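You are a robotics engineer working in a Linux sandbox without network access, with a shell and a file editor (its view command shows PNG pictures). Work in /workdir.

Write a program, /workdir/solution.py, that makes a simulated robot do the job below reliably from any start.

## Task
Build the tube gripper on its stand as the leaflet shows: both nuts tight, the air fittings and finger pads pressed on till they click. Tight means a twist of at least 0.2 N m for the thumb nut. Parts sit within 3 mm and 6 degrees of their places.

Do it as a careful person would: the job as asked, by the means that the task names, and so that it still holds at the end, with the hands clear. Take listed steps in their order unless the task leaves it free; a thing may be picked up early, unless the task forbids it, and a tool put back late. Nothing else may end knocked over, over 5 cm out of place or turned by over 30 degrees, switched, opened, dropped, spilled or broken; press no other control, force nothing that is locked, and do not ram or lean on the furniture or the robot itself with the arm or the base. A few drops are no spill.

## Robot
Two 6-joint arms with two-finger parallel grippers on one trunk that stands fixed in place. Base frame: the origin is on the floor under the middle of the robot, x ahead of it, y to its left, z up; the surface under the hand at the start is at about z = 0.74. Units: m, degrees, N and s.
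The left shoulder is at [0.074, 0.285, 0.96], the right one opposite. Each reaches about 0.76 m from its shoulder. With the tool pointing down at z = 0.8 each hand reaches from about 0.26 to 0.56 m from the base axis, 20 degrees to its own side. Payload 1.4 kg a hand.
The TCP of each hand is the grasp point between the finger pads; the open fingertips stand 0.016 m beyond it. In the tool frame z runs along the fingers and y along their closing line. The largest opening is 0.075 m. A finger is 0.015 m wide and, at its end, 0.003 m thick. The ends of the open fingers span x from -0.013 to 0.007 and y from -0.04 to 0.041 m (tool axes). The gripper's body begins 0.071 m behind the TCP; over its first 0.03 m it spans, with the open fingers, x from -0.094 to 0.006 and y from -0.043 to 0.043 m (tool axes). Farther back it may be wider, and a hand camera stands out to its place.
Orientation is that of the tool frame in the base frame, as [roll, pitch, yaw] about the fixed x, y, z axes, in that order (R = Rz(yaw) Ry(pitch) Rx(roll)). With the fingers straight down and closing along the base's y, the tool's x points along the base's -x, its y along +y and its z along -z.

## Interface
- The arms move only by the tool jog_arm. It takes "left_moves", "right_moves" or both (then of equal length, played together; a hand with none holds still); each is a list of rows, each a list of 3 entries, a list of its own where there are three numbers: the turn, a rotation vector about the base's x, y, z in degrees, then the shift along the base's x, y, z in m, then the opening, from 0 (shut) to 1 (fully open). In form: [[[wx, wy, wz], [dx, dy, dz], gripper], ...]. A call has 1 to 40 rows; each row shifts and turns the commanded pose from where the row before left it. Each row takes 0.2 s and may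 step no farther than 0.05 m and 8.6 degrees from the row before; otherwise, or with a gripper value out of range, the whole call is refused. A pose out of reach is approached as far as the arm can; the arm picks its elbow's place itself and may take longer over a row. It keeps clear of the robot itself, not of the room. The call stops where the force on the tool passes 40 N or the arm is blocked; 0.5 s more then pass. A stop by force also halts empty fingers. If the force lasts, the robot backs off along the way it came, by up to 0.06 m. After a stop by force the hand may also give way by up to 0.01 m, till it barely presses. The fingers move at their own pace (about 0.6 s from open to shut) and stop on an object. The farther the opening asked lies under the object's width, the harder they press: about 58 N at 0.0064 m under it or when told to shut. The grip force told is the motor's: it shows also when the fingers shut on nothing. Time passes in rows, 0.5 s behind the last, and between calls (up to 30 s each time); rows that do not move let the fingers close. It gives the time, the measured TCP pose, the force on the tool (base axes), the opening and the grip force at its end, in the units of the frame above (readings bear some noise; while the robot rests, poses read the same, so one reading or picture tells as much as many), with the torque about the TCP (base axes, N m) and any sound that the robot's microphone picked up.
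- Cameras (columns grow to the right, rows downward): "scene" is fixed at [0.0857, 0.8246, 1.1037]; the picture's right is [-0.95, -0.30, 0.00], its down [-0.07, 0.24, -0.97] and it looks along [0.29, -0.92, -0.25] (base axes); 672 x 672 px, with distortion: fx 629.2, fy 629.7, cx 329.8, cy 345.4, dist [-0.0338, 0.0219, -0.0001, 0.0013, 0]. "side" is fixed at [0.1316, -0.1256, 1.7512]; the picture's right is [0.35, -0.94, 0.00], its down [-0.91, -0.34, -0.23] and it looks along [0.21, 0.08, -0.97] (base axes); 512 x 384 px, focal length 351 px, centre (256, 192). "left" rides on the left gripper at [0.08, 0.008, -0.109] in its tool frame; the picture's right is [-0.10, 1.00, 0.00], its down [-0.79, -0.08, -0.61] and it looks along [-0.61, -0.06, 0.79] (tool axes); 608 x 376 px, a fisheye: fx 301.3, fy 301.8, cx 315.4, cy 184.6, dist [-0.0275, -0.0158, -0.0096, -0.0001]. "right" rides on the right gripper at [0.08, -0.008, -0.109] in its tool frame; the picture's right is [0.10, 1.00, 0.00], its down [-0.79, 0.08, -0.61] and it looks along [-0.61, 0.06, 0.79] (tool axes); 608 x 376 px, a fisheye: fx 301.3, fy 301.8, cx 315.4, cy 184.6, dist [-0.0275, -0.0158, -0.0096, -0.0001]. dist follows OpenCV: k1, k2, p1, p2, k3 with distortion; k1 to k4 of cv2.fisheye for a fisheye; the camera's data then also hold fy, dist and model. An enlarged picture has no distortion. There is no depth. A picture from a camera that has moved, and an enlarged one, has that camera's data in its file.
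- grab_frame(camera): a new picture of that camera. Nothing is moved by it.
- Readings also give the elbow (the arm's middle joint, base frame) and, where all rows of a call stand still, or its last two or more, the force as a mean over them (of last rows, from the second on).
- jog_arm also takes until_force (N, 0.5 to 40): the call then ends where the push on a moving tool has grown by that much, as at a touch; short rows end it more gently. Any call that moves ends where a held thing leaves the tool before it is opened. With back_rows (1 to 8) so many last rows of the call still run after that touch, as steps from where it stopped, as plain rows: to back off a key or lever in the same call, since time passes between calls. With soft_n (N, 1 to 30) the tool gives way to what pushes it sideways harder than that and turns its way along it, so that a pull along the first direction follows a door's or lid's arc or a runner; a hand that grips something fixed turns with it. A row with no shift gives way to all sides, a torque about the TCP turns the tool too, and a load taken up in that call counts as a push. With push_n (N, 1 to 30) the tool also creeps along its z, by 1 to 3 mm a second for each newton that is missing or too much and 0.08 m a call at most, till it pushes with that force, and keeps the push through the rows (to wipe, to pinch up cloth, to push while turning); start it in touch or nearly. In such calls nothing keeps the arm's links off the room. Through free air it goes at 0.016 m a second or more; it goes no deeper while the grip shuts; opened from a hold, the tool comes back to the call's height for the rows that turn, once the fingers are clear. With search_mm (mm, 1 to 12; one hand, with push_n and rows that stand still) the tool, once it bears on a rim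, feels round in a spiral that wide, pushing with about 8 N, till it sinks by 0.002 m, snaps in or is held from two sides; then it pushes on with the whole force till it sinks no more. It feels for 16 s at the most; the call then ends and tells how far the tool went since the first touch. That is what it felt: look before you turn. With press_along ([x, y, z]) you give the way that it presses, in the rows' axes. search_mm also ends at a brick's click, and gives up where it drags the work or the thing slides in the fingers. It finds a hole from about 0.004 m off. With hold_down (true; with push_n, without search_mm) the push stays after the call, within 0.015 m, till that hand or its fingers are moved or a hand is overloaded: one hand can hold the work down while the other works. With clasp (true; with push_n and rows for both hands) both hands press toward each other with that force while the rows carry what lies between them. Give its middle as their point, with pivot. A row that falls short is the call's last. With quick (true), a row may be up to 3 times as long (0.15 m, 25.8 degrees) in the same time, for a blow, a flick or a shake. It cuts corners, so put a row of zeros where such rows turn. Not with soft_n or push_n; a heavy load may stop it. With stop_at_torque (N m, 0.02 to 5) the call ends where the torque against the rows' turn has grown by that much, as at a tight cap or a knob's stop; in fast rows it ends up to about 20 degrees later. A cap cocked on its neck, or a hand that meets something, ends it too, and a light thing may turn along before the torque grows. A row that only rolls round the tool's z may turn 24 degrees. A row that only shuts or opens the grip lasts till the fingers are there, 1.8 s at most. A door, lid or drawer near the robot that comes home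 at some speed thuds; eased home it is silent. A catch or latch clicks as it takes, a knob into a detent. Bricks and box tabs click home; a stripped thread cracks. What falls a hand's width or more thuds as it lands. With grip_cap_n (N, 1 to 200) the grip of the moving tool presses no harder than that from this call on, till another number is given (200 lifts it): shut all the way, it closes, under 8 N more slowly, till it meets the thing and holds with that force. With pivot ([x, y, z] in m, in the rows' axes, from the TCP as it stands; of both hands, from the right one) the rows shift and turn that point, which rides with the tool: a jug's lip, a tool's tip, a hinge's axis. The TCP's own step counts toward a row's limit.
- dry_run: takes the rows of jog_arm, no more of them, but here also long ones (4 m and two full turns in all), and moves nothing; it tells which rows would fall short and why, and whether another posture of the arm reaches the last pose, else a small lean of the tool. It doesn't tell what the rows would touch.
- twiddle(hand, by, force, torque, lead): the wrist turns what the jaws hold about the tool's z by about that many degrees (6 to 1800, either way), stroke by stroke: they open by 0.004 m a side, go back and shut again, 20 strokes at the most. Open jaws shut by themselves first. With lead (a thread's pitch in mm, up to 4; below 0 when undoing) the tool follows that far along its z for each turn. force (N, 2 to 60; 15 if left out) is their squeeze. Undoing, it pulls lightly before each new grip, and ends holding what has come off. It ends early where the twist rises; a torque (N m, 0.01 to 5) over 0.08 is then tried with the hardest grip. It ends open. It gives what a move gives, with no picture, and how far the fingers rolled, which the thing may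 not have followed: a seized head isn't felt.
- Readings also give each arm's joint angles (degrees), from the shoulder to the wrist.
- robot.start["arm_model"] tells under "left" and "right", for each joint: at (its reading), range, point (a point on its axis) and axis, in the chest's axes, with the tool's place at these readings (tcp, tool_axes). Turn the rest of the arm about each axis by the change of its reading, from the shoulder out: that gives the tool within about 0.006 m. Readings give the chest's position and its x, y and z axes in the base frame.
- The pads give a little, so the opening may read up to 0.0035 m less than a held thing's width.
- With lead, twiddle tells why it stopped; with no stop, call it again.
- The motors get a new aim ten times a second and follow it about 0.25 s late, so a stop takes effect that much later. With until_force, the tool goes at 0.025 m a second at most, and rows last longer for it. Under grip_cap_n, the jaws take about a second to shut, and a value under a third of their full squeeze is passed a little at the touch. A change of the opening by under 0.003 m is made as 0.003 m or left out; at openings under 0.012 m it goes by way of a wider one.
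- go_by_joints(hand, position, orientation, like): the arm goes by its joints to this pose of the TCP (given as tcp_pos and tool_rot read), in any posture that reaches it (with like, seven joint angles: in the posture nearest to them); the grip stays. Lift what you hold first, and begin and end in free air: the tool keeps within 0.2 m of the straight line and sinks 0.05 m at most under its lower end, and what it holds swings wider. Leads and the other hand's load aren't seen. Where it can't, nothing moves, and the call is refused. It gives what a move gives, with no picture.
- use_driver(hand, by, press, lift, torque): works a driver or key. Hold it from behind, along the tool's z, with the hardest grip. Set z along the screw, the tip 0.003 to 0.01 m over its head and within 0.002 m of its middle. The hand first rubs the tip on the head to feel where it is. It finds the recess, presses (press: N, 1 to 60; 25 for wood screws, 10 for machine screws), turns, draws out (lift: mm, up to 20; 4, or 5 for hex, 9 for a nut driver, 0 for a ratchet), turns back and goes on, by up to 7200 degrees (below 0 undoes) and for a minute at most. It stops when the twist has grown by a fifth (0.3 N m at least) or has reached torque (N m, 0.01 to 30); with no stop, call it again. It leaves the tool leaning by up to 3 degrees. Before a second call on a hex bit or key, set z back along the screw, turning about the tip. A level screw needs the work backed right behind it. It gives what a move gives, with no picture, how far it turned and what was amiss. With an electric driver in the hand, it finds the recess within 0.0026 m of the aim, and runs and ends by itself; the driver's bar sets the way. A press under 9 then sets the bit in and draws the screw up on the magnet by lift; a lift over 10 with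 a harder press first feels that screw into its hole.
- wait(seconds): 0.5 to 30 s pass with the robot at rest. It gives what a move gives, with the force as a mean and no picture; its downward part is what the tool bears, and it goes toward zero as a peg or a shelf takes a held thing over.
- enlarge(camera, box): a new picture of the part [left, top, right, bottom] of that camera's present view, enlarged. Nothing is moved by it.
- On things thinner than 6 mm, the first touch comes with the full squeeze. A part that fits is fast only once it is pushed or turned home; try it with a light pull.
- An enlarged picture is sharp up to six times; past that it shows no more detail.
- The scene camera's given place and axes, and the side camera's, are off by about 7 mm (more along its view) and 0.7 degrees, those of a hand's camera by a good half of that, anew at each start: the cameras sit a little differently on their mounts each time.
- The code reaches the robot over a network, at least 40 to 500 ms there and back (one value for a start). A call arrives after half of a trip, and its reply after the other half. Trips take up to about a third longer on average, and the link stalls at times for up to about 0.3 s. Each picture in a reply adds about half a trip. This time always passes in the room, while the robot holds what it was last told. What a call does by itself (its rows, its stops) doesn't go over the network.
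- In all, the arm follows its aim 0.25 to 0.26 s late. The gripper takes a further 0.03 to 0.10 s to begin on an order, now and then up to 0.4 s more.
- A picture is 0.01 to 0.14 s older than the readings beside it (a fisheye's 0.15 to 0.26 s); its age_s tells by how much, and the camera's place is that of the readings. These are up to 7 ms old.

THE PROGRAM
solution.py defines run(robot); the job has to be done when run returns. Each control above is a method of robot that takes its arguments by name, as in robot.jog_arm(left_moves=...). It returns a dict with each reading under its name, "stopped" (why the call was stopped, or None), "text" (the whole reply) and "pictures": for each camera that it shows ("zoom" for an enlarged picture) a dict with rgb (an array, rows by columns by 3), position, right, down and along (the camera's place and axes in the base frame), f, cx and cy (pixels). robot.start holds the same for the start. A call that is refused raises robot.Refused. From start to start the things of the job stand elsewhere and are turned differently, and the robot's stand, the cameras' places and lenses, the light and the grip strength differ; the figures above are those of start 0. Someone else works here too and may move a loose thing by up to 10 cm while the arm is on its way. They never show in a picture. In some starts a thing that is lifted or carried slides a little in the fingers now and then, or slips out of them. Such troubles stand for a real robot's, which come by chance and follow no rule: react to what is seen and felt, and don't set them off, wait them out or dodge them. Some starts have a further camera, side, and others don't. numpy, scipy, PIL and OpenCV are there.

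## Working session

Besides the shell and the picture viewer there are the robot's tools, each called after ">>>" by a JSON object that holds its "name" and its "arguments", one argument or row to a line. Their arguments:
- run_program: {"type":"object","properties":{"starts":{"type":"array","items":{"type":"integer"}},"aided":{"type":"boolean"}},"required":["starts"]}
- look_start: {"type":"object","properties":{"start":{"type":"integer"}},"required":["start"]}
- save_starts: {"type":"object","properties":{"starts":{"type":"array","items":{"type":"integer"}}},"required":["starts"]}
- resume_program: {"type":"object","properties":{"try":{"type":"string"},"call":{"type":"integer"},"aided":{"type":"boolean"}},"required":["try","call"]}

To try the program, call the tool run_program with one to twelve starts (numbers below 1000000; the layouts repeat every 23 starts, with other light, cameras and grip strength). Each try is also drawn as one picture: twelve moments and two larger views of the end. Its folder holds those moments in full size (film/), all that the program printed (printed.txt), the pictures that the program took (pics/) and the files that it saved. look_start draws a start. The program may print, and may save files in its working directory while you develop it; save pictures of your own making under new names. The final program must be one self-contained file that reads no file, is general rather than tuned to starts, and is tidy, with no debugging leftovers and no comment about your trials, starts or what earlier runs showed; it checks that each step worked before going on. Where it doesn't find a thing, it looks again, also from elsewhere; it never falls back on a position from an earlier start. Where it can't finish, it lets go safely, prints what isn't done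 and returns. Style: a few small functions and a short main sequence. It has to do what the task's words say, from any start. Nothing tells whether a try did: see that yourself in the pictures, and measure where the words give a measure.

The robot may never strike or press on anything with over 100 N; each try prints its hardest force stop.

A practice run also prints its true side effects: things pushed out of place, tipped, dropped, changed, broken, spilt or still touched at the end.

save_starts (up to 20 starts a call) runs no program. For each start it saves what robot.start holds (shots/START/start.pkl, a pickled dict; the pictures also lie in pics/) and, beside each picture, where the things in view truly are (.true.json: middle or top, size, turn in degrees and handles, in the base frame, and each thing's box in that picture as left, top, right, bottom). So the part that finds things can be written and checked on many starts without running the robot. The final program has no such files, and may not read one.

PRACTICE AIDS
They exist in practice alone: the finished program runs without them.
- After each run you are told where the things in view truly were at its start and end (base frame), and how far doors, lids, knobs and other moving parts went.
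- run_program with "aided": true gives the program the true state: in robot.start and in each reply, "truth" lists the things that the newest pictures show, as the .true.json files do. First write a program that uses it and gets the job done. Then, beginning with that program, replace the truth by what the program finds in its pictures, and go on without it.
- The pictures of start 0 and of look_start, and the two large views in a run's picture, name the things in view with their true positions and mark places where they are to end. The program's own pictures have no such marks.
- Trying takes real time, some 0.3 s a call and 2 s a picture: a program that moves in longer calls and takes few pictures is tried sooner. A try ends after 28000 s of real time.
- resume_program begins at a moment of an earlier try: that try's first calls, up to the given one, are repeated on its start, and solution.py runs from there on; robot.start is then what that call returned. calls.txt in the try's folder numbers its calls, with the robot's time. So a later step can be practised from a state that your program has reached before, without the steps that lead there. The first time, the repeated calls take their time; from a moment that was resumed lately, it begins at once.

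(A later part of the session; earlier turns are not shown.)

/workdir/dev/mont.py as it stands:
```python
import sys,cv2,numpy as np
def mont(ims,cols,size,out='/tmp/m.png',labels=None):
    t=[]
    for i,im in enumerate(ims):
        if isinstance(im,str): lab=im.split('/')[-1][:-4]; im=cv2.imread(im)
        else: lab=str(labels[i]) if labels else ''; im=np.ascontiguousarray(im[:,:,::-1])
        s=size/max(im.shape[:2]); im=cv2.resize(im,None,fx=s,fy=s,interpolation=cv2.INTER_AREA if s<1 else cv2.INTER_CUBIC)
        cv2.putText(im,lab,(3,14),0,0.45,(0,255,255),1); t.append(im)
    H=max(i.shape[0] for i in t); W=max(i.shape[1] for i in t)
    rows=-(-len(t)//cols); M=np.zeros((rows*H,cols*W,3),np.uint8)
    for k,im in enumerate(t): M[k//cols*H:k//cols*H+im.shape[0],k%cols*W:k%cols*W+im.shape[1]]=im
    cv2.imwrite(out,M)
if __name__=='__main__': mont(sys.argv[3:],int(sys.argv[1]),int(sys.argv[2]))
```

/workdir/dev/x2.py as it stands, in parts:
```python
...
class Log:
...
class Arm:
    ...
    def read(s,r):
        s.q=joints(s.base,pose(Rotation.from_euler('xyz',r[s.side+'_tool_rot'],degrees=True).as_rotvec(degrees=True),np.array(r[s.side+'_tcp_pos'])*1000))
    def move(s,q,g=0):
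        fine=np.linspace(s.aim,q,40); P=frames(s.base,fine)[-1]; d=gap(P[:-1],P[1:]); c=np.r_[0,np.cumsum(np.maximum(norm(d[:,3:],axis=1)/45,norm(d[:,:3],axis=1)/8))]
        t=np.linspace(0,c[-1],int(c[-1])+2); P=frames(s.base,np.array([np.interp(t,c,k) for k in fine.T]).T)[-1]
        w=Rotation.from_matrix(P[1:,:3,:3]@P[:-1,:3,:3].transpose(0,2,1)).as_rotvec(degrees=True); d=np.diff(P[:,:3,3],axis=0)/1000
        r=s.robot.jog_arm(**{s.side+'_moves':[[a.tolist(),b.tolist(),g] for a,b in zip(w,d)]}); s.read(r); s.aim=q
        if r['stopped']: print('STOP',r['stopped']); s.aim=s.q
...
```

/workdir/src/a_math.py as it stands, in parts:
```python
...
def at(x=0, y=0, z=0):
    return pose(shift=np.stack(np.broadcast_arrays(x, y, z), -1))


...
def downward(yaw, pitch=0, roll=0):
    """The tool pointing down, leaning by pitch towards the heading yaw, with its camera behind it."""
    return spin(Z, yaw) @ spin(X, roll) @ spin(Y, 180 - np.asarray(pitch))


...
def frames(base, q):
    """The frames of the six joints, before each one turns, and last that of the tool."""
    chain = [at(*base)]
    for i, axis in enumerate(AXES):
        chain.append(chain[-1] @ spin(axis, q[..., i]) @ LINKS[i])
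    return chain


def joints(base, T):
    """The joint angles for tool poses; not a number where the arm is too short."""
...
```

```bash
cd /workdir; cat src/e_find.py; cat dev/off.py; cat dev/x2.py; cat dev/f1.py
```

```text
# ---------------------------------------------------------------- finding things

Kind = collections.namedtuple("Kind", "count colour size support rests")
UPRIGHT = (0, 0, 0)
FITTING_RESTS = (((0, 90, 0), 360), ((0, 105, 0), 360), ((0, 180, 0), 1), (UPRIGHT, 1))

# How many there are, the colour that gives one away and the size of that patch, the edge support that a true
# match reaches, and the ways it may rest: a tilt, and the range of headings that look different.
KINDS = {
    "stand": Kind(1, YELLOW, 50, 0.5, ((UPRIGHT, 360),)),
    "spacer": Kind(1, BLUE, 70, 0.55, ((UPRIGHT, 360),)),
    "body": Kind(1, ANY, 70, 0.5, ((UPRIGHT, 360), ((44, 0, 0), 360), ((-51, 0, 0), 360))),
    "red fitting": Kind(1, RED, 13, 0.4, FITTING_RESTS),
    "blue fitting": Kind(1, BLUE, 13, 0.4, FITTING_RESTS),
    "pad": Kind(2, ORANGE, 18, 0.4, ((UPRIGHT, 180), ((0, 180, 0), 180), ((0, 90, 0), 360), ((90, 0, 0), 360))),
    "sensor": Kind(2, YELLOW, 8, 0.45, ((UPRIGHT, 180), ((0, 90, 0), 360), ((90, 0, 0), 360))),
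    "nut": Kind(2, GOLD, 20, 0.4, ((UPRIGHT, 1), ((0, 180, 0), 1), *(((0, t, 0), 360) for t in (25, 50, 70, 90)))),
    "finger": Kind(2, BLACK, 18, 0.55, ((UPRIGHT, 180), ((0, 90, 0), 180), ((90, 0, 0), 180))),
    "dowel": Kind(2, ANY, 8, 0.5, ((UPRIGHT, 1), ((0, 90, 0), 180))),
}


class Thing:
    def __init__(self, kind, T, cov=spread(5, 5)):
        self.kind, self.shape, self.T, self.cov = kind, SHAPES[kind], T, cov

    def middle(self):
        return place(self.T, self.shape.middle[None])[0]

    def planes(self):
        return self.shape.planes_at(self.T)


def planes_of(things):
    return [planes for thing in things for planes in thing.planes()]


def blockers_of(view, things, point, radius):
    """The solids of those things that may stand between the view and a ball round the point."""
    near = []
    for thing in things:
        way, offset = unit(view.eye - point), thing.middle() - point
        if norm(offset - way * max(0, offset @ way)) < radius + thing.shape.radius:
            near.append(thing)
    return planes_of(near)


@functools.cache
def rests(kind):
    """The turns in which a thing may lie, each lifted so that it touches z = 0, with its middle on the z axis."""
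    shape, step = SHAPES[kind], 8 if SHAPES[kind].radius > 50 else 15
    turns = np.vstack([spin(Z, np.arange(0, span, step)) @ pose(tilt) for tilt, span in KINDS[kind].rests])
    turns = turns @ at(*-shape.middle)
    return at(z=-place(turns, shape.corners)[..., 2].min(1)) @ turns


def free_pixels(view, things):
    """The half-size picture's pixels that neither the hand nor known things, nor the board's rim, account for."""
    mask = np.ones(np.array(view.rgb.shape[:2]) // 2, np.uint8)
    pieces = [place(view.tool, corners) for corners, _ in hand(round(view.width)).solids[:-3]]
    for thing in things:
        solids = [place(thing.T, corners) for corners, _ in thing.shape.solids]
        pieces += solids[1:] if thing.kind == "board" else solids
    for corners in pieces:
        if ((corners - view.eye) @ view.camera[:3, 2] > 5).all():
            cv2.fillConvexPoly(mask, cv2.convexHull(np.int32(view.pixels(corners) / 2)), 0)
    return cv2.erode(mask, np.ones((5, 5), np.uint8))


def seeds(view, kind, things):
    """Pixels near which something unaccounted for might be of this kind, each with its strength."""
    maps = view.maps(2)[:, 40:-40, 40:-40] / np.float32(255)
    colour, size = KINDS[kind][1:3]
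    edges = maps[8:] * free_pixels(view, things)
    size *= view.zoom(view.points(np.array([view.rgb.shape[1::-1]]) / 2, BOARD)[0]) / 2
    if colour == ANY:
        blurred = np.array([cv2.GaussianBlur(layer, (0, 0), size / 2) for layer in edges])
        cue = 6 * np.sqrt(blurred[:4] * blurred[4:]).max(0)
    else:
        cue = cv2.GaussianBlur(maps[colour] * free_pixels(view, things), (0, 0), size / 2.5)
    peaks = (cue == cv2.dilate(cue, np.ones((int(size) | 1,) * 2, np.uint8))) & (cue > 0.13)
    return [(cue[v, u], np.array([u, v]) * 2 + 0.5) for v, u in np.argwhere(peaks)]


def identify(view, kind, pixel, floor, blockers):
    """The fits of a kind, in the ways it may rest on the floor, that best explain the view round a pixel."""
    shape, (colour, size) = SHAPES[kind], KINDS[kind][1:3]
    telling = shape.faces[(shape.faces[:, 6] == colour) | (colour == ANY), :3].mean(0)
    guesses = []
    for rest in rests(kind):
        anchor = place(rest, telling[None])[0]
        T = at(*view.points(pixel[None], floor + anchor[2])[0] - anchor) @ rest
        guesses.append(slide(view, shape, T, 0.5 * size + 6, blockers, min(2.5, 0.4 + shape.radius / 40)))
    guesses.sort(key=lambda guess: -guess[0])
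    fits = [refine(view, shape, T, T, spread(6, 5), blockers) for match, T in guesses[:6] if match > 0.8 * guesses[0][0]]
    return sorted(fits, key=lambda fit: -fit.merit)


def plausible(kind, fit):
    return fit.support > KINDS[kind].support and fit.colour > 0.35


def find_board(views):
    """The board's pose, from where the views show its colour rather than the table's, and then from its edges."""
    grid = np.stack(np.meshgrid(np.arange(4, 600, 6.0), np.arange(4, 600, 6.0)), -1).reshape(-1, 2)
    points = np.vstack([view.points(grid, BOARD) for view in views])
    red, blue, light = np.hstack([tones(view.sample(grid[None])[0], view.arm.board_colour) for view in views])
    vote = ((abs(blue) < 0.06) * 1.0 - (abs(blue - 0.15) < 0.06)) * (abs(red + 0.04) < 0.09) * (light > -0.5)
    best, bins = (-np.inf, None), [np.arange(-1000, 1000, 5)] * 2
    for yaw in np.arange(-105, -75):
        x, y, _ = place(spin(Z, -yaw), points).T
        cells = np.histogram2d(x, y, bins, weights=vote)[0] / (np.histogram2d(x, y, bins)[0] + 0.1)
        _, score, _, (j, i) = cv2.minMaxLoc(cv2.blur(cells, (65, 121)))
        best = max(best, (score, spin(Z, yaw) @ at(5 * i - 997.5, 5 * j - 997.5, BOARD)), key=lambda pair: pair[0])
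    return Thing("board", best[1], spread([0.1, 0.1, 1.5], [6, 6, 0.5]))


import sys,pickle,time,glob
for f in('a_math','b_shape','c_parts','d_vision'): exec(compile(open(f'/workdir/src/{f}.py').read(),f,'exec'))
from scipy.optimize import least_squares
from scipy.spatial import cKDTree
from mont import mont
np.set_printoptions(suppress=True,precision=2,linewidth=190)
def reading(r,h): return pose(Rotation.from_euler('xyz',r[h+'_tool_rot'],degrees=True).as_rotvec(degrees=True),np.array(r[h+'_tcp_pos'])*1000)
class OArm:
    def __init__(s,r,side):
        s.side=side; s.base=np.array([60,300 if side=='left' else -300,960]); s.read(r); s.offset=np.zeros(6); s.board_colour=np.array([130,120,92.])
        p=r['pictures'][side]; C=np.eye(4); C[:3]=np.c_[p['right'],p['down'],p['along'],np.array(p['position'])*1000]; s.mount=s.mount0=inv(reading(r,side))@C@np.eye(4)
        s.mount=s.mount0=pose(Rotation.from_matrix(s.mount[:3,:3]).as_rotvec(degrees=True),s.mount[:3,3])
    def read(s,r): s.q=joints(s.base,reading(r,s.side)); s.width=r[s.side+'_width']*1000
    def tool(s,q): return frames(s.base,q+s.offset)[-1]
def load(run):
    L=pickle.load(open(f'/workdir/runs/{run}/log.pkl','rb')); A={h:OArm(L[0][2],h) for h in('left','right')}; V=[]; truth={}
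    for n,k,r in L:
        if 'time' in r: [a.read(r) for a in A.values()]
        for t in r.get('truth',[]):
            if 'size' in t: truth[(t['name'],tuple(t['centre']))]=t
        if n=='enlarge' and k['camera'] in A: p=r['pictures']['zoom']; v=View(p,A[k['camera']]); v.raw=p['rgb']; V.append(v)
    return A,V,list(truth.values())
def draw(v,shape,T,im=None,col=(0,255,0),blockers=(),up=1):
    im=cv2.resize(v.raw,None,fx=up,fy=up,interpolation=cv2.INTER_CUBIC) if im is None else im
    for x,y in (outline(v,shape,T,blockers)[1]+.5)*up: im[int(y),int(x)]=col
    return im
def crop(v,shape,T,size=400,pad=1.15,blockers=(),dots=True):
    c=place(T,shape.middle[None])[0]; u=v.pixels(c); r=max(8,abs(v.pixels(place(T,shape.corners))-u).max()*pad); k=size/(2*r)
    im=cv2.warpAffine(v.raw,np.array([[k,0,size/2-k*u[0]],[0,k,size/2-k*u[1]]]),(size,size),flags=cv2.INTER_CUBIC)
    if dots:
      for x,y in ((outline(v,shape,T,blockers)[1]-u)*k+size/2).round().astype(int):
        if 0<=x<size and 0<=y<size: im[y,x]=(0,255,0)
    return im
def calib(A,S,T0,verbose=True,zs=1,ts=.3,sq=.1):
    "S: list of (view, T in camera, cov)"
    arms=list(A.values()); I=np.array([arms.index(v.arm) for v,M,C in S]); Q=np.array([v.q for v,M,C in S]); Ms=np.array([M for v,M,C in S]); B=np.array([a.base for a in arms])[I]; M0=np.array([a.mount0 for a in arms])[I]
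    def model(x):
        y=x[:24].reshape(2,12)[I]; return gap(Ms,inv(frames(B.T,Q+y[:,:6])[-1]@M0@nudge(y[:,6:]))@T0@nudge(x[24:]))
    sig=np.r_[[1.5]*6,[.3]*3,[3]*3,[1.5]*6,[.3]*3,[3]*3,ts,ts,5,20,20,zs]; x=np.zeros(30)
    for it in range(5):
        e=model(x); J=np.stack([(model(x+d*1e-3)-e)*1e3 for d in np.eye(30)],-1); H=np.diag(1/sig**2); b=-x/sig**2; chi=[]
        for (v,M,C),ei,Ji in zip(S,e,J):
            i=arms.index(v.arm)*12; W=inv(C+Ji[:,i:i+6]@Ji[:,i:i+6].T*sq**2); chi.append(ei@W@ei); W=W/(1+chi[-1]/15*(it>1)); H+=Ji.T@W@Ji; b-=Ji.T@W@ei
        x+=solve(H,b)
    for i,a in enumerate(arms): a.offset=x[12*i:12*i+6]; a.mount=a.mount0@nudge(x[12*i+6:12*i+12])
    if verbose: print('calib',x,'\n chi',np.array(chi).round())
    return T0@nudge(x[24:]),model(x)
def bundle(make,par,free,obs,rounds=(5,3,3,2),sd=(3,8)):
    "obs: list of [view,T,blockers]"
    par=dict(par)
    for r in rounds:
        m=make(par); key=lambda s:np.c_[s.edges[:,:3],6*(s.edges[:,6:9]+s.edges[:,9:]),6*abs(s.edges[:,3:6])]; tree=cKDTree(m.edges[:,:3]); D=[]
        for k in free:
            m2=make({**par,k:par[k]+.02}); d=m2.edges[cKDTree(key(m2)).query(key(m))[1],:3]-m.edges[:,:3]; d-=m.edges[:,3:6]*(d*m.edges[:,3:6]).sum(1)[:,None]; d/=.02; d[norm(d,axis=1)>3]=0; D.append(d)
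        D=np.array(D); H=np.eye(len(free))*.3; b=np.zeros(len(free))
        for o in obs:
            v,T,bl=o; s,T,_=refine(v,m,T,T,spread(*sd),bl,(r+1,r)); o[1]=T; P,u,n=outline(v,m,T,bl)
            if len(P)<12: continue
            e,w=seek_edges(v,u,n,r); rel=inv(v.camera)@T; c=place(rel,P); push=v.f/c[:,2:]*np.c_[n,-(n*c[:,:2]).sum(1)/c[:,2]]@rel[:3,:3]
            Jp=np.c_[np.radians(np.cross(P,push)),push]; Jg=(D[:,tree.query(P)[1]]*push).sum(2).T; W=w/(1+(e/(r/3))**2)
            K=solve(Jp.T*W@Jp+inv(spread(*sd))*3,Jp.T*W); Jr=Jg-Jp@(K@Jg); H+=Jr.T*W@Jr; b+=Jr.T*W@e
        for k,d in zip(free,solve(H,b)): par[k]=round(par[k]+d,2)
    print({k:(float(par[k]),round(float(s),2)) for k,s in zip(free,np.sqrt(np.diag(inv(H))))}); return par
def loadcal(run):
    A,V,tr=load(run); cal,T0=pickle.load(open(f'/workdir/runs/{run}/cal.pkl','rb'))
    for h,a in A.items(): a.offset,a.mount=cal[h]
    for v in V: v.locate()
    t=[t for t in tr if t['name']=='gripper stand'][0]; W=at(*T0[:2,3],0)@at(0,0,0)@spin(Z,heading(T0[:3,0]))@at(0,-10,0)@inv(at(*np.array(t['centre'][:2])*1000,0)@spin(Z,t['yaw']))
    for t in tr: t['c']=place(W,np.array([t['centre']])*1000)[0]; t['yw']=t['yaw']+heading(W[:3,0])
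    return A,V,tr,T0
RUNS=sorted(r.split('/')[-1] for r in glob.glob('/workdir/runs/013*'))
def closeups(runs=RUNS):
    for run in runs:
        A,V,tr,T0=loadcal(run)
        for t in tr:
            c=[v for v in V if v.f>(1200 if t['size'][0]<.1 else 750) and v.shows(t['c'][None])[0] and abs(v.pixels(t['c'])-304).max()<240]
            if c: yield run,t,c
def ortho(v,T,x0,x1,y0,y1,k,grid=0):
    gx,gy=np.meshgrid(np.arange(x0,x1,1/k),np.arange(y1,y0,-1/k)); P=place(T,np.stack([gx,gy,0*gx],-1).reshape(-1,3)); u=v.pixels(P).reshape(*gx.shape,2).astype(np.float32)
    im=cv2.remap(v.raw,u,None,cv2.INTER_CUBIC)
    if grid:
        for x in np.arange(np.ceil(x0/grid)*grid,x1,grid):
            for y in np.arange(np.ceil(y0/grid)*grid,y1,grid):
                if int((y1-y)*k)<im.shape[0]: cv2.circle(im,(int((x-x0)*k),int((y1-y)*k)),1,(0,255,0) if x and y else (255,0,255),-1)
    return im
import pickle,time
class Log:
    def __init__(s,robot): s.r=robot; s.start=robot.start; s.log=[('start',{},robot.start)]; s.Refused=robot.Refused
    def __getattr__(s,n):
        def f(**k):
            r=getattr(s.r,n)(**k); s.log.append((n,k,r)); return r
        return f
    def save(s): pickle.dump(s.log,open('log.pkl','wb'))
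class Arm:
    def __init__(s,robot,side):
        s.robot,s.side=robot,side; s.sign=1 if side=='left' else -1; s.base=np.array([60,300*s.sign,960]); s.read(robot.start); s.aim=s.q.copy()
        p=robot.start['pictures'][side]; C=np.eye(4); C[:3]=np.c_[p['right'],p['down'],p['along'],np.array(p['position'])*1000]; s.mount=inv(frames(s.base,s.q)[-1])@C
    def read(s,r):
        s.q=joints(s.base,pose(Rotation.from_euler('xyz',r[s.side+'_tool_rot'],degrees=True).as_rotvec(degrees=True),np.array(r[s.side+'_tcp_pos'])*1000))
    def move(s,q,g=0):
        fine=np.linspace(s.aim,q,40); P=frames(s.base,fine)[-1]; d=gap(P[:-1],P[1:]); c=np.r_[0,np.cumsum(np.maximum(norm(d[:,3:],axis=1)/45,norm(d[:,:3],axis=1)/8))]
        t=np.linspace(0,c[-1],int(c[-1])+2); P=frames(s.base,np.array([np.interp(t,c,k) for k in fine.T]).T)[-1]
        w=Rotation.from_matrix(P[1:,:3,:3]@P[:-1,:3,:3].transpose(0,2,1)).as_rotvec(degrees=True); d=np.diff(P[:,:3,3],axis=0)/1000
        r=s.robot.jog_arm(**{s.side+'_moves':[[a.tolist(),b.tolist(),g] for a,b in zip(w,d)]}); s.read(r); s.aim=q
        if r['stopped']: print('STOP',r['stopped']); s.aim=s.q
    def shot(s,Xp,half):
        c=place(inv(frames(s.base,s.q)[-1]@s.mount),np.array([Xp]))[0]; u,v=np.array([315,185])+297*np.radians(angle(c,Z))*unit(c[:2]); hv=min(half,v,376-v)
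        return s.robot.enlarge(camera=s.side,box=[int(max(0,u-half)),int(v-hv),int(min(608,u+half)),int(v+hv)])
    def look(s,Xp,roll,pitch=0,side=0,z=985,d=(-.33,0,.94)):
        best=None; hd=heading(np.array(Xp)-s.base)
        for zz in(z,z-20):
          for p in range(-10,50,5):
            R=downward(hd,p,side)@spin(Z,roll); v=R[:3,:3]@unit(np.array(d)); c=R[:3,:3]@s.mount[:3,3]; t=(zz+c[2]-Xp[2])/-v[2]
            T=at(*(Xp-t*v-c))@R; q=joints(s.base,T); r=norm(T[:2,3]-s.base[:2])
            if leeway(q)>5 and T[0,3]<560 and r>150 and T[0,3]>190 and T[1,3]*s.sign>-120 and (best is None or abs(p-pitch)+z-zz<best[0]): best=(abs(p-pitch)+z-zz,q)
        if best is None: print('no view',s.side,Xp,roll); return False
        s.move(best[1]); return True
def run(robot):
    R=Log(robot); A=[Arm(R,h) for h in('left','right')]; tr=[t for t in robot.start['truth'] if 'size' in t and 'board' not in t['name'] and 'label' not in t['name']]
    st=np.array([t for t in tr if t['name']=='gripper stand'][0]['centre'])*1000; t0=time.time(); M=np.random.rand(300,300); [M@M for i in range(200)]; [pose((1,2,3)) for i in range(5000)]; print(round(time.time()-t0,2))
    park=lambda a,g=0:a.move(np.array([35*a.sign,-12,108,72,0,0.]),g)
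    try:
        for a in A:
            a.look(np.array([380,300*a.sign+120*a.sign,750.]),0)
            for g in(1,.35):
                R.jog_arm(**{a.side+'_moves':[[[0,0,0],[0,0,0],g]]*2}); R.enlarge(camera=a.side,box=[190,80,440,330])
            park(a)
        for a,ys in zip(A,((400,160),(-200,20))):
            for x,y in((330,ys[0]),(580,ys[0]),(580,ys[1]),(330,ys[1])):
                if a.look(np.array([x,y,750.]),0): a.shot([x,y,750],150)
            for roll,p,sd in((70,0,0),(60,25,20),(0,30,0),(-60,25,-20),(-70,0,0)):
                if a.look(st,roll,p,sd,985): a.shot(st,110)
            for t in sorted(tr,key=lambda t:t['centre'][1]*a.sign):
                c=np.array(t['centre'])*1000
                if (c[1]>60)==(a.sign>0) and 'stand' not in t['name'] and a.look(c,np.random.choice([-40,0,40]),0,0,940,(-.25,0,.97)): a.shot(c,55 if t['size'][0]<.1 else 100)
            park(a)
    finally: R.save()
from off import *
from g8 import NAME
exec(compile(open('/workdir/src/e_find.py').read(),'e_find','exec'))
def floor(board,p): l=place(inv(board.T),p[None])[0]; return BOARD if abs(l[0])<300 and abs(l[1])<160 else TABLE
def inzone(board,p): l=place(inv(board.T),p[None])[0]; return abs(l[0])<400 and -215<l[1]<270
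ims=[];lab=[]
for run in (sys.argv[1:] or RUNS+['012_start3','012_start17','012_start1','012_start14']):
    A,V,tr,T0=loadcal(run); t0=time.time(); stand=Thing('stand',T0)
    ringp=place(T0,ring(1,-31,corners=90)*[270,200,1]-[0,10,0])
    for h,a in A.items():
        c=np.vstack([v.sample(v.pixels(ringp[v.shows(ringp)])[None])[0] for v in V if v.arm.side==h and v.shows(ringp).sum()>20]); a.board_colour=np.median(c[c[:,0]/c[:,2]>np.percentile(c[:,0]/c[:,2],40)],0)
    V=[v for v in V if v.f<600]; board=find_board(V)
    for reaches in((12,8,5),(5,3,2)):
      for v in V:
        f=refine(v,board.shape,board.T,board.T,board.cov+spread([.01,.01,.1],[.7,.7,.1]),stand.planes(),reaches)
        if f.support>.4: board.T,board.cov=f.T,f.cov
    s=[t['c'] for t in tr if 'sensor' in t['name']]; print(run,len(V),'sensors in board',np.sort(place(inv(board.T),np.array(s))[:,:2],0).ravel()); things=[board,stand]; out=''
    for kind in list(KINDS)[1:]:
        t1=time.time(); C=sorted([(s,i,u) for i,v in enumerate(V) for s,u in seeds(v,kind,things) if inzone(board,v.points(u[None],BOARD+10)[0])],key=lambda c:-c[0]); found=[]; n=0
        for s,i,u in C[:{'dowel':60,'body':8}.get(kind,10)]:
            v=V[i]; p=v.points(u[None],BOARD+10)[0]
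            if any(f.support>KINDS[kind].support+.15 and f.colour>.6 and hidden([pl-[0,0,0,3] for pl in SHAPES[kind].planes_at(f.T)],v.points(u[None],700),v.eye)[0] for f,_ in found): continue
            n+=1; F=identify(v,kind,u,floor(board,p),blockers_of(v,things,p,40))
            if F and plausible(kind,F[0]): found.append((F[0],v))
        found.sort(key=lambda f:-f[0].merit); got=[]
        for f,v in found:
            t=Thing(kind,f.T,f.cov)
            if all(norm(t.middle()-g.middle())>max(14,t.shape.radius) for g,_,_ in got): got.append((t,f,v))
        things+=[g[0] for g in got[:KINDS[kind].count]]; out+=f' | {kind[:6]} {n}'
        for k,(t,f,v) in enumerate(got[:KINDS[kind].count+1]):
            e,tt=min([(norm(t.middle()-x['c']),x) for x in tr if NAME.get(x['name'])==kind],key=lambda a:a[0]); dt=angle(t.T[:3,2],Z)-tt['tilt']; bad=(e>9 or abs(dt)>12 and not(kind in('finger','dowel') and abs(dt)>168))
            out+=f" {'X' if bad else ''}{'(' if k>=KINDS[kind].count else ''}{f.support:.2f}"
            if bad and k<KINDS[kind].count: ims.append(crop(v,t.shape,t.T,200,1.5)); lab.append(f'{run[-3:]} {kind} {e:.0f} {dt:.0f}')
        if len(got)<KINDS[kind].count: out+=' MISSING'
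    print(out,round(time.time()-t0))
if ims: mont(ims,8,200,labels=lab)
```

```bash
cd /workdir; ls shots; cat dev/g8.py | head -20; cat dev/lay.py; cat dev/mont.py; cat dev/x1.py | head -80
```

```text
0
1
10
11
12
13
14
15
16
17
18
19
2
3
4
5
6
7
8
9
from off import *
NAME={'gripper stand':'stand','dowel pin':'dowel','spacer plate':'spacer','gripper body':'body','thumb nut':'nut','jaw sensor':'sensor','red air fitting':'red fitting','blue air fitting':'blue fitting','gripper finger':'finger','finger pad':'pad'}
def faces(v,m,T):
    P,N,c=place(T,m.faces[:,:3]),m.faces[:,3:6]@T[:3,:3].T,m.faces[:,6]; k=(unit(v.eye-P)*N).sum(1)>.25; P,c=P[k],c[k]; k=v.shows(P,m.planes_at(T)); return P[k],c[k]
if __name__=='__main__':
  O=pickle.load(open('g5.pkl','rb')); S={}
  for run in RUNS:
    A,V,tr,T0=loadcal(run); wb={}
    ringp=place(T0,np.array([[np.cos(a)*135,np.sin(a)*100-10,-31] for a in np.arange(0,6.3,.05)]))
    for h in A:
        c=np.vstack([v.sample(v.pixels(ringp[v.shows(ringp)])[None])[0] for v in V if v.arm.side==h and v.shows(ringp).sum()>20]); c=c[c[:,0]/c[:,2]>np.percentile(c[:,0]/c[:,2],40)]; wb[h]=np.median(c,0)
    print(run,wb['left'],wb['right'])
    items=[(NAME[t['name']],T) for o in O.values() for r,t,T,s in o if r==run and s>.5]+[('stand',T0)]
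    for t in tr:
        if t['name'] in('spacer plate','gripper body') and t['tilt']<3: m=SHAPES[NAME[t['name']]]; items.append((NAME[t['name']],at(*t['c'])@spin(Z,t['yw'])@at(*-m.middle)))
    b=[t for t in tr if 'board' in t['name']]
    for v in V:
        def add(k,P):
            if len(P)>5: c=np.log((v.sample(v.pixels(P)[None])[0]+8)/(wb[v.arm.side]+8)); S.setdefault(k,[]).append(np.median(np.c_[c[:,0]-c[:,1],c[:,2]-c[:,1],c.mean(1)],0))
        for k,T in items:
import json,glob,numpy as np,cv2,sys
def things(s):
    out=[]
    for f in glob.glob(f'/workdir/shots/{s}/pics/*.true.json'):
        for t in json.load(open(f))['things']:
            if 'size' in t and 'centre' in t and not any(t['name']==u['name'] and t['centre']==u['centre'] for u in out): out.append(t)
    return out
COL={'stand':(90,90,90),'spacer':(200,80,0),'body':(160,160,160),'dowel':(255,0,255),'sensor':(0,200,200),'finger pad':(0,120,255),'gripper finger':(0,0,0),'nut':(0,150,150),'red':(0,0,255),'blue':(255,0,0),'board':(120,170,200)}
if __name__=='__main__':
  S=470; tiles=[]
  for s in range(20):
    im=np.full((300,470,3),255,np.uint8); P=lambda x,y:(int(275-y*S),int(385-x*S))
    for y in(.3,-.3): cv2.circle(im,P(.06,y),int(.5*S),(200,255,200),1)
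    for t in sorted(things(s),key=lambda t:-t['size'][0]):
        c=[v for k,v in COL.items() if k in t['name']]; c=c[0] if c else (0,255,0)
        a=np.radians(t['yaw']); R=np.array([[np.cos(a),-np.sin(a)],[np.sin(a),np.cos(a)]])
        pts=np.array([P(*(R@(np.array(t['size'][:2])*k/2)+t['centre'][:2])) for k in([-1,-1],[1,-1],[1,1],[-1,1])])
        cv2.polylines(im,[pts],True,c,1 if t['size'][0]>.05 else 2)
        if t['name'] in('gripper stand','gripper body'): cv2.line(im,tuple(pts[0]),tuple(pts[1]),(0,200,255),3)
        if t['tilt']>3: cv2.putText(im,str(t['tilt']),(pts[:,0].max()+2,pts[:,1].max()),0,.3,c)
    cv2.putText(im,f'{s} n={len(things(s))}',(3,14),0,.5,(0,0,0)); tiles.append(im)
  cv2.imwrite('/tmp/m.png',np.vstack([np.hstack(tiles[i:i+4]) for i in range(0,20,4)]))
import sys,cv2,numpy as np
def mont(ims,cols,size,out='/tmp/m.png',labels=None):
    t=[]
    for i,im in enumerate(ims):
        if isinstance(im,str): lab=im.split('/')[-1][:-4]; im=cv2.imread(im)
        else: lab=str(labels[i]) if labels else ''; im=np.ascontiguousarray(im[:,:,::-1])
        s=size/max(im.shape[:2]); im=cv2.resize(im,None,fx=s,fy=s,interpolation=cv2.INTER_AREA if s<1 else cv2.INTER_CUBIC)
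        cv2.putText(im,lab,(3,14),0,0.45,(0,255,255),1); t.append(im)
    H=max(i.shape[0] for i in t); W=max(i.shape[1] for i in t)
    rows=-(-len(t)//cols); M=np.zeros((rows*H,cols*W,3),np.uint8)
    for k,im in enumerate(t): M[k//cols*H:k//cols*H+im.shape[0],k%cols*W:k%cols*W+im.shape[1]]=im
    cv2.imwrite(out,M)
if __name__=='__main__': mont(sys.argv[3:],int(sys.argv[1]),int(sys.argv[2]))
import pickle,time
class Log:
    def __init__(s,robot): s.r=robot; s.start=robot.start; s.log=[('start',{},robot.start)]; s.Refused=robot.Refused
    def __getattr__(s,n):
        def f(**k):
            r=getattr(s.r,n)(**k); s.log.append((n,k,r)); return r
        return f
    def save(s): pickle.dump(s.log,open('log.pkl','wb'))
class Arm:
    def __init__(s,robot,side):
        s.robot,s.side=robot,side; s.sign=1 if side=='left' else -1; s.base=np.array([60,300*s.sign,960]); s.read(robot.start); s.aim=s.q.copy()
        p=robot.start['pictures'][side]; C=np.eye(4); C[:3]=np.c_[p['right'],p['down'],p['along'],np.array(p['position'])*1000]; s.mount=inv(frames(s.base,s.q)[-1])@C
    def read(s,r):
        s.q=joints(s.base,pose(Rotation.from_euler('xyz',r[s.side+'_tool_rot'],degrees=True).as_rotvec(degrees=True),np.array(r[s.side+'_tcp_pos'])*1000))
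    def move(s,q,g=0):
        fine=np.linspace(s.aim,q,40); P=frames(s.base,fine)[-1]; d=gap(P[:-1],P[1:]); c=np.r_[0,np.cumsum(np.maximum(norm(d[:,3:],axis=1)/45,norm(d[:,:3],axis=1)/8))]
        t=np.linspace(0,c[-1],int(c[-1])+2); P=frames(s.base,np.array([np.interp(t,c,k) for k in fine.T]).T)[-1]
        w=Rotation.from_matrix(P[1:,:3,:3]@P[:-1,:3,:3].transpose(0,2,1)).as_rotvec(degrees=True); d=np.diff(P[:,:3,3],axis=0)/1000
        r=s.robot.jog_arm(**{s.side+'_moves':[[a.tolist(),b.tolist(),g] for a,b in zip(w,d)]}); s.read(r); s.aim=q
        if r['stopped']: print('STOP',r['stopped']); s.aim=s.q
    def shot(s,Xp,half):
        c=place(inv(frames(s.base,s.q)[-1]@s.mount),np.array([Xp]))[0]; u,v=np.array([315,185])+297*np.radians(angle(c,Z))*unit(c[:2]); hv=min(half,v,376-v)
        return s.robot.enlarge(camera=s.side,box=[int(max(0,u-half)),int(v-hv),int(min(608,u+half)),int(v+hv)])
    def look(s,Xp,roll,pitch=0,side=0,z=985,d=(-.33,0,.94)):
        best=None; hd=heading(np.array(Xp)-s.base)
        for zz in(z,z-20):
          for p in range(-10,50,5):
            R=downward(hd,p,side)@spin(Z,roll); v=R[:3,:3]@unit(np.array(d)); c=R[:3,:3]@s.mount[:3,3]; t=(zz+c[2]-Xp[2])/-v[2]
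            T=at(*(Xp-t*v-c))@R; q=joints(s.base,T); r=norm(T[:2,3]-s.base[:2])
            if leeway(q)>5 and T[0,3]<560 and r>150 and T[0,3]>190 and T[1,3]*s.sign>-120 and (best is None or abs(p-pitch)+z-zz<best[0]): best=(abs(p-pitch)+z-zz,q)
        if best is None: print('no view',s.side,Xp,roll); return False
        s.move(best[1]); return True
def run(robot):
    R=Log(robot); print('t0',time.time()); A=[Arm(R,h) for h in('left','right')]
    st=np.array([t for t in robot.start['truth'] if t['name']=='gripper stand'][0]['centre'])*1000
    park=lambda a:a.move(np.array([35*a.sign,-12,108,72,0,0.]))
    try:
        for a in A: park(a)
        for a,ys in zip(A,((400,180),(-260,-40))):
            for x,y in((330,ys[0]),(580,ys[0]),(580,ys[1]),(330,ys[1])):
                if a.look(np.array([x,y,750.]),0): a.shot([x,y,750],150)
            for roll,p,sd in((0,0,0),(70,0,0),(60,25,20),(0,30,0),(-60,25,-20),(-70,0,0)):
                if a.look(st,roll,p,sd,985): a.shot(st,110)
            park(a)
    finally: R.save(); print('t1',time.time())
```

View /workdir/start0/pics/000_scene.png

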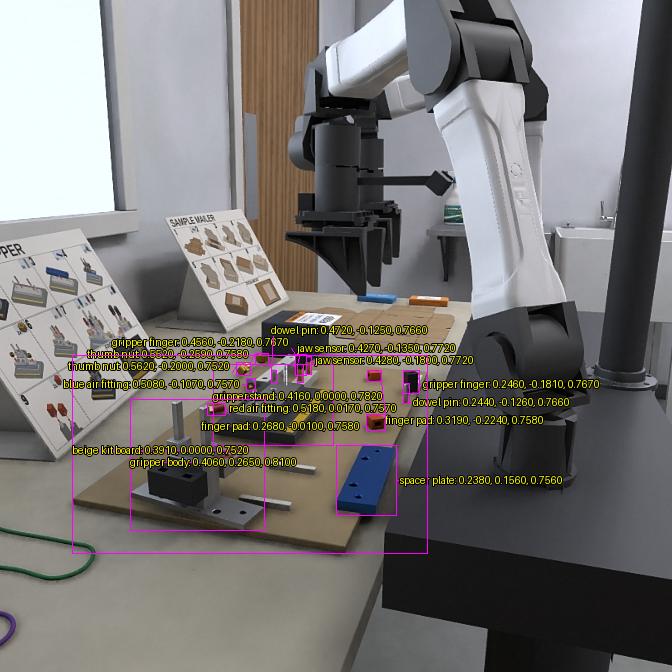

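View /workdir/start0/pics/000_side.png

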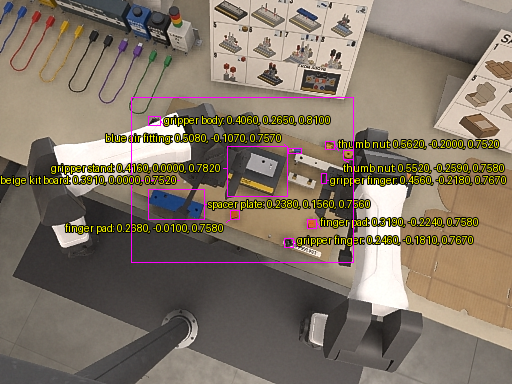

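```bash
cd /workdir/dev; rm -f /tmp/m.png; python lay.py; ls ../shots/0 ../shots/0/pics; cat ../shots/0/pics/*side.true.json | head -80; ls ../pics | head -30
```

```text
../shots/0:
pics
start.pkl

../shots/0/pics:
000_left.json
000_left.png
000_left.true.json
000_right.json
000_right.png
000_right.true.json
000_scene.json
000_scene.png
000_scene.true.json
000_side.json
000_side.png
000_side.true.json
{"time_s": 0.0, "things": [{"name": "gripper stand", "centre": [0.416, 0.0, 0.782], "size": [0.19, 0.12, 0.065], "yaw": -89.0, "tilt": 0, "foot_top_z": [0.75, 0.815], "box": [227, 146, 287, 196]}, {"name": "spacer plate", "centre": [0.238, 0.156, 0.756], "size": [0.152, 0.044, 0.012], "yaw": -87.0, "tilt": 0, "foot_top_z": [0.75, 0.762], "box": [148, 189, 204, 219]}, {"name": "gripper body", "centre": [0.406, 0.265, 0.81], "size": [0.152, 0.094, 0.12], "yaw": -9.0, "tilt": 0, "foot_top_z": [0.75, 0.87], "box": [148, 116, 160, 125]}, {"name": "dowel pin", "centre": [0.244, -0.126, 0.766], "size": [0.008, 0.008, 0.032], "yaw": -75.0, "tilt": 0, "foot_top_z": [0.75, 0.782]}, {"name": "jaw sensor", "centre": [0.427, -0.135, 0.772], "size": [0.01, 0.008, 0.044], "yaw": -89.0, "tilt": 0, "foot_top_z": [0.75, 0.794]}, {"name": "gripper finger", "centre": [0.456, -0.218, 0.767], "size": [0.016, 0.02, 0.034], "yaw": 114.0, "tilt": 0, "foot_top_z": [0.75, 0.784], "box": [321, 173, 326, 183]}, {"name": "dowel pin", "centre": [0.472, -0.125, 0.766], "size": [0.008, 0.008, 0.032], "yaw": -111.0, "tilt": 0, "foot_top_z": [0.75, 0.782]}, {"name": "jaw sensor", "centre": [0.428, -0.18, 0.772], "size": [0.01, 0.008, 0.044], "yaw": -89.0, "tilt": 0, "foot_top_z": [0.75, 0.794]}, {"name": "gripper finger", "centre": [0.246, -0.181, 0.767], "size": [0.016, 0.02, 0.034], "yaw": 126.0, "tilt":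 0, "foot_top_z": [0.75, 0.784], "box": [284, 238, 293, 247]}, {"name": "thumb nut", "centre": [0.562, -0.2, 0.752], "size": [0.026, 0.026, 0.016], "yaw": 111.0, "tilt": 49, "foot_top_z": [0.734, 0.771], "box": [325, 141, 334, 149]}, {"name": "red air fitting", "centre": [0.518, 0.017, 0.757], "size": [0.015, 0.015, 0.038], "yaw": -127.0, "tilt": 91, "foot_top_z": [0.749, 0.765]}, {"name": "finger pad", "centre": [0.319, -0.224, 0.758], "size": [0.016, 0.02, 0.02], "yaw": 30.0, "tilt": 90, "foot_top_z": [0.75, 0.766], "box": [307, 219, 316, 228]}, {"name": "thumb nut", "centre": [0.552, -0.259, 0.758], "size": [0.026, 0.026, 0.016], "yaw": 7.0, "tilt": 0, "foot_top_z": [0.75, 0.766], "box": [343, 150, 353, 159]}, {"name": "blue air fitting", "centre": [0.508, -0.107, 0.757], "size": [0.015, 0.015, 0.038], "yaw": -63.0, "tilt": 91, "foot_top_z": [0.749, 0.765], "box": [288, 148, 301, 153]}, {"name": "finger pad", "centre": [0.268, -0.01, 0.758], "size": [0.016, 0.02, 0.02], "yaw": 122.0, "tilt": 90, "foot_top_z": [0.75, 0.766], "box": [230, 210, 239, 219]}, {"name": "beige kit board", "centre": [0.391, 0.0, 0.752], "size": [0.6, 0.32, 0.025], "yaw": -89.0, "tilt": 0, "foot_top_z": [0.74, 0.765], "box": [131, 97, 353, 262]}]}
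```

View /tmp/m.png

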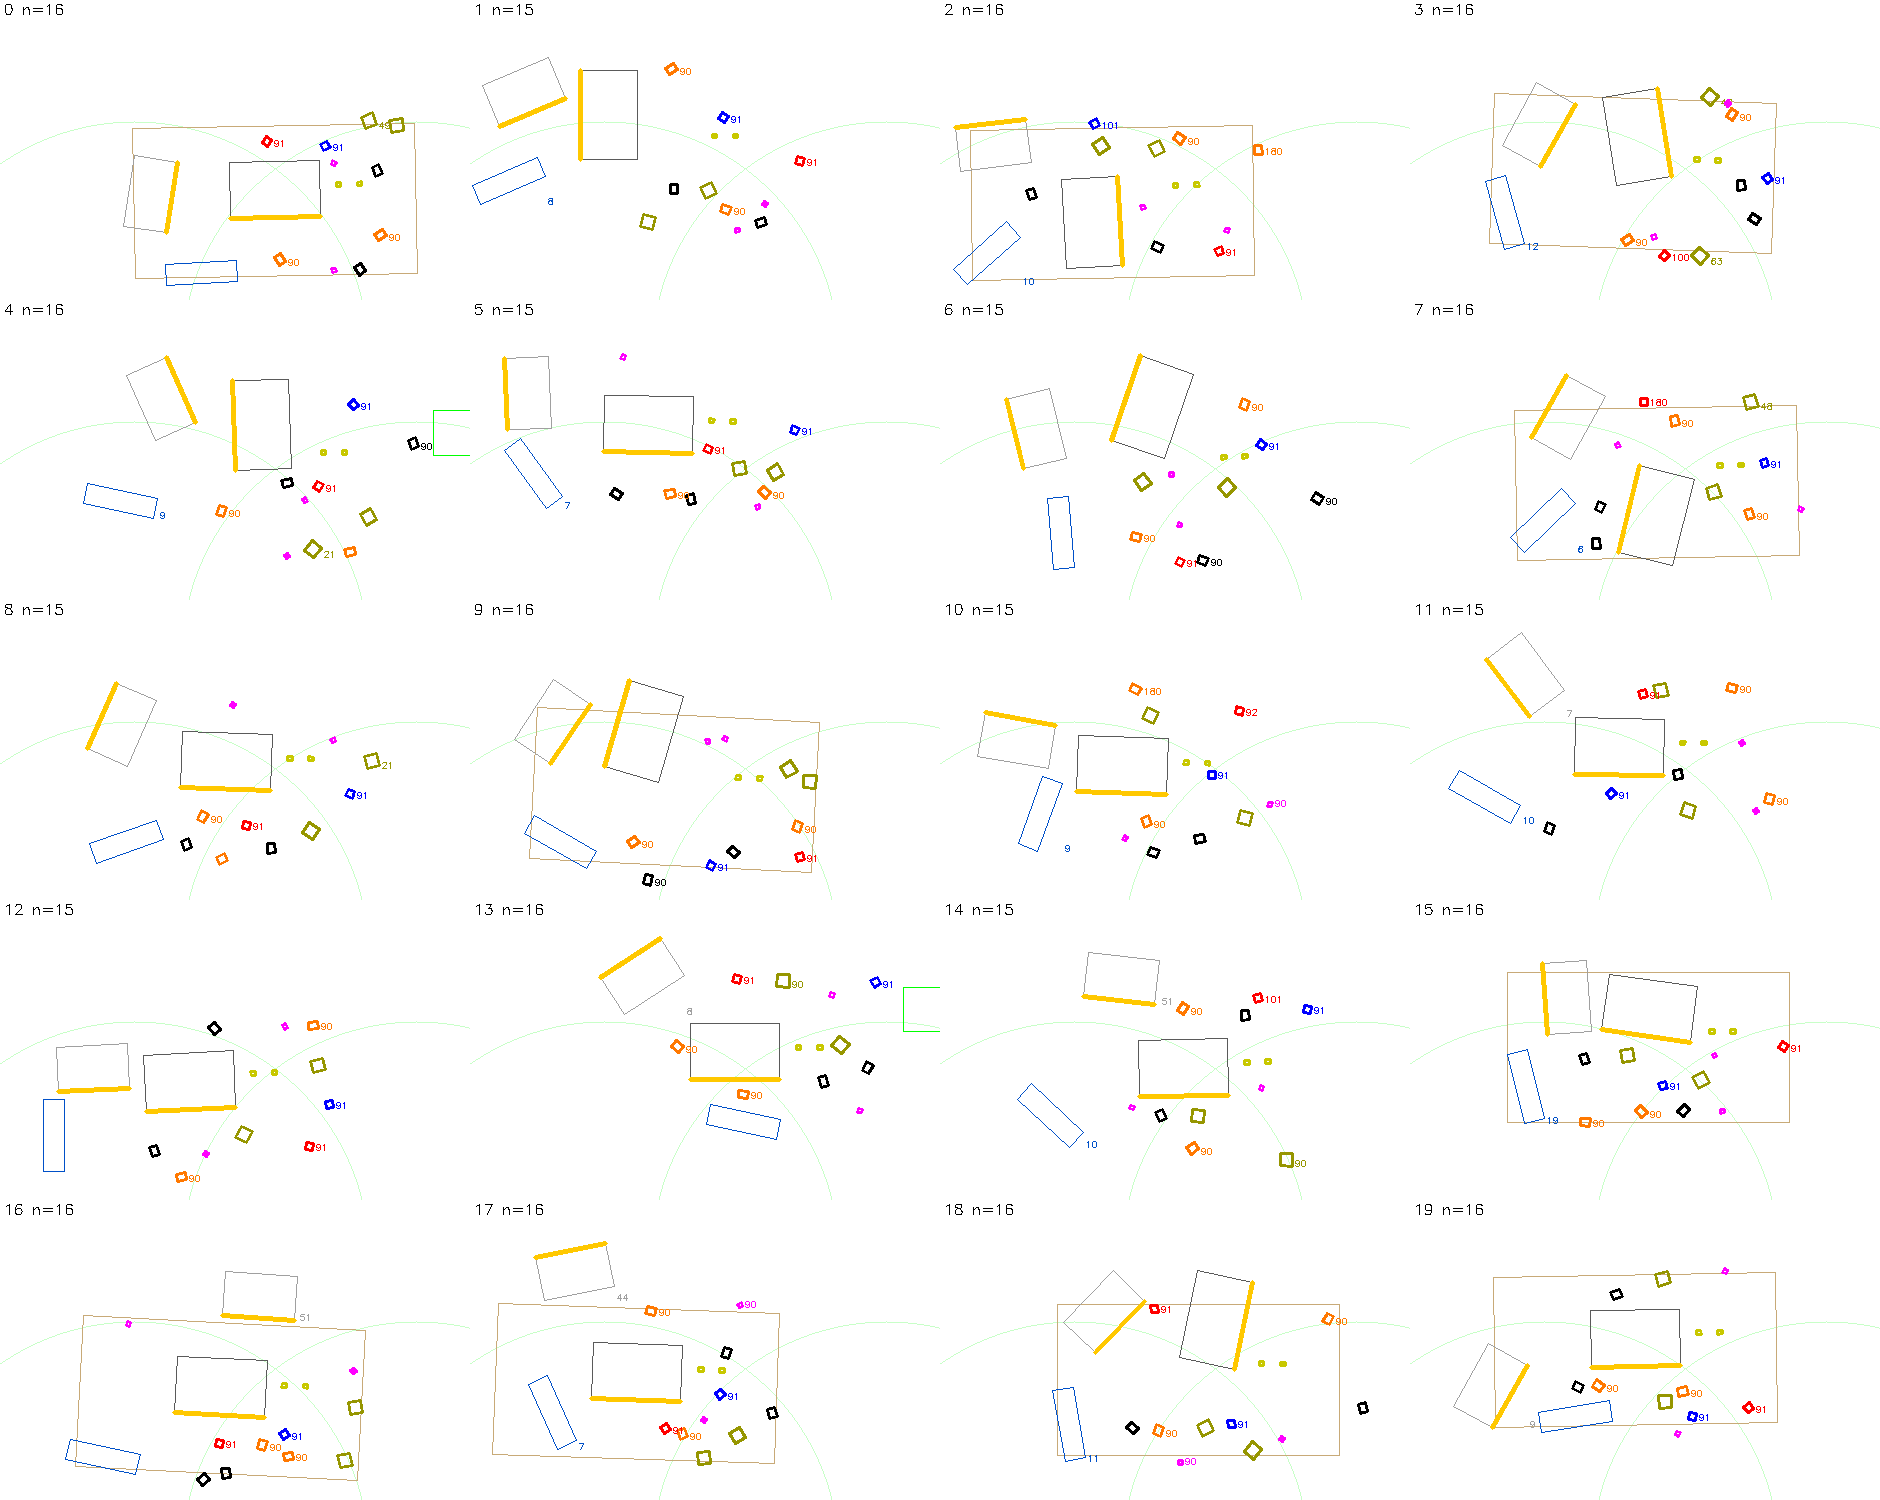

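```bash
cd /workdir; python - <<'E'
s=open('dev/x2.py').read()
head=s[:s.index('def run(robot)')]
open('dev/x3.py','w').write(head+'''
def rows(a,Q,g=0,**k):
    P=frames(a.base,np.vstack([a.aim,Q]))[-1]
    w=Rotation.from_matrix(P[1:,:3,:3]@P[:-1,:3,:3].transpose(0,2,1)).as_rotvec(degrees=True); d=np.diff(P[:,:3,3],axis=0)/1000
    r=a.robot.jog_arm(**{a.side+'_moves':[[x.tolist(),y.tolist(),g] for x,y in zip(w,d)]},**k); a.read(r); a.aim=np.array(Q[-1]); return r
def run(robot):
    import os
    print(os.getcwd(),os.path.exists('/workdir/runs/013_start2/cal.pkl'),os.cpu_count())
    R=Log(robot); a=Arm(R,'right'); out={}
    q0=joints(a.base,at(450,-230,880)@downward(20)); a.move(q0); D=[]
    st=np.array([.08,.08,.08,.12,.12,.12])
    for k in list(range(0,15))+list(range(15,-15,-1))+list(range(-15,15)):
        r=rows(a,[q0+k*st]); D.append(np.r_[a.aim-q0,a.q-q0,r['right_ft_force']])
    out['sweep']=np.array(D); D=[]
    for k in range(12):
        q=q0+np.random.randn(6)*2; a.move(q); e0=a.q-q
        amp=np.array([1,1,1,1,1,1.])*(1.2 if k%2 else .8); n=8 if k<6 else 14
        rows(a,[q+amp*(-1)**i*(1-i/n) for i in range(n+1)]); D.append(np.r_[e0,a.q-q])
    out['dither']=np.array(D); D=[]
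    for k in range(4):
        q=q0+np.random.randn(6)*2; a.move(q); e0=a.q-q; a.read(R.wait(seconds=5)); D.append(np.r_[e0,a.q-q])
    out['wait']=np.array(D)
    pickle.dump(out,open('fr.pkl','wb'))
''')
E
cat src/a_math.py dev/x3.py > solution.py
```

```text
(no output)
```

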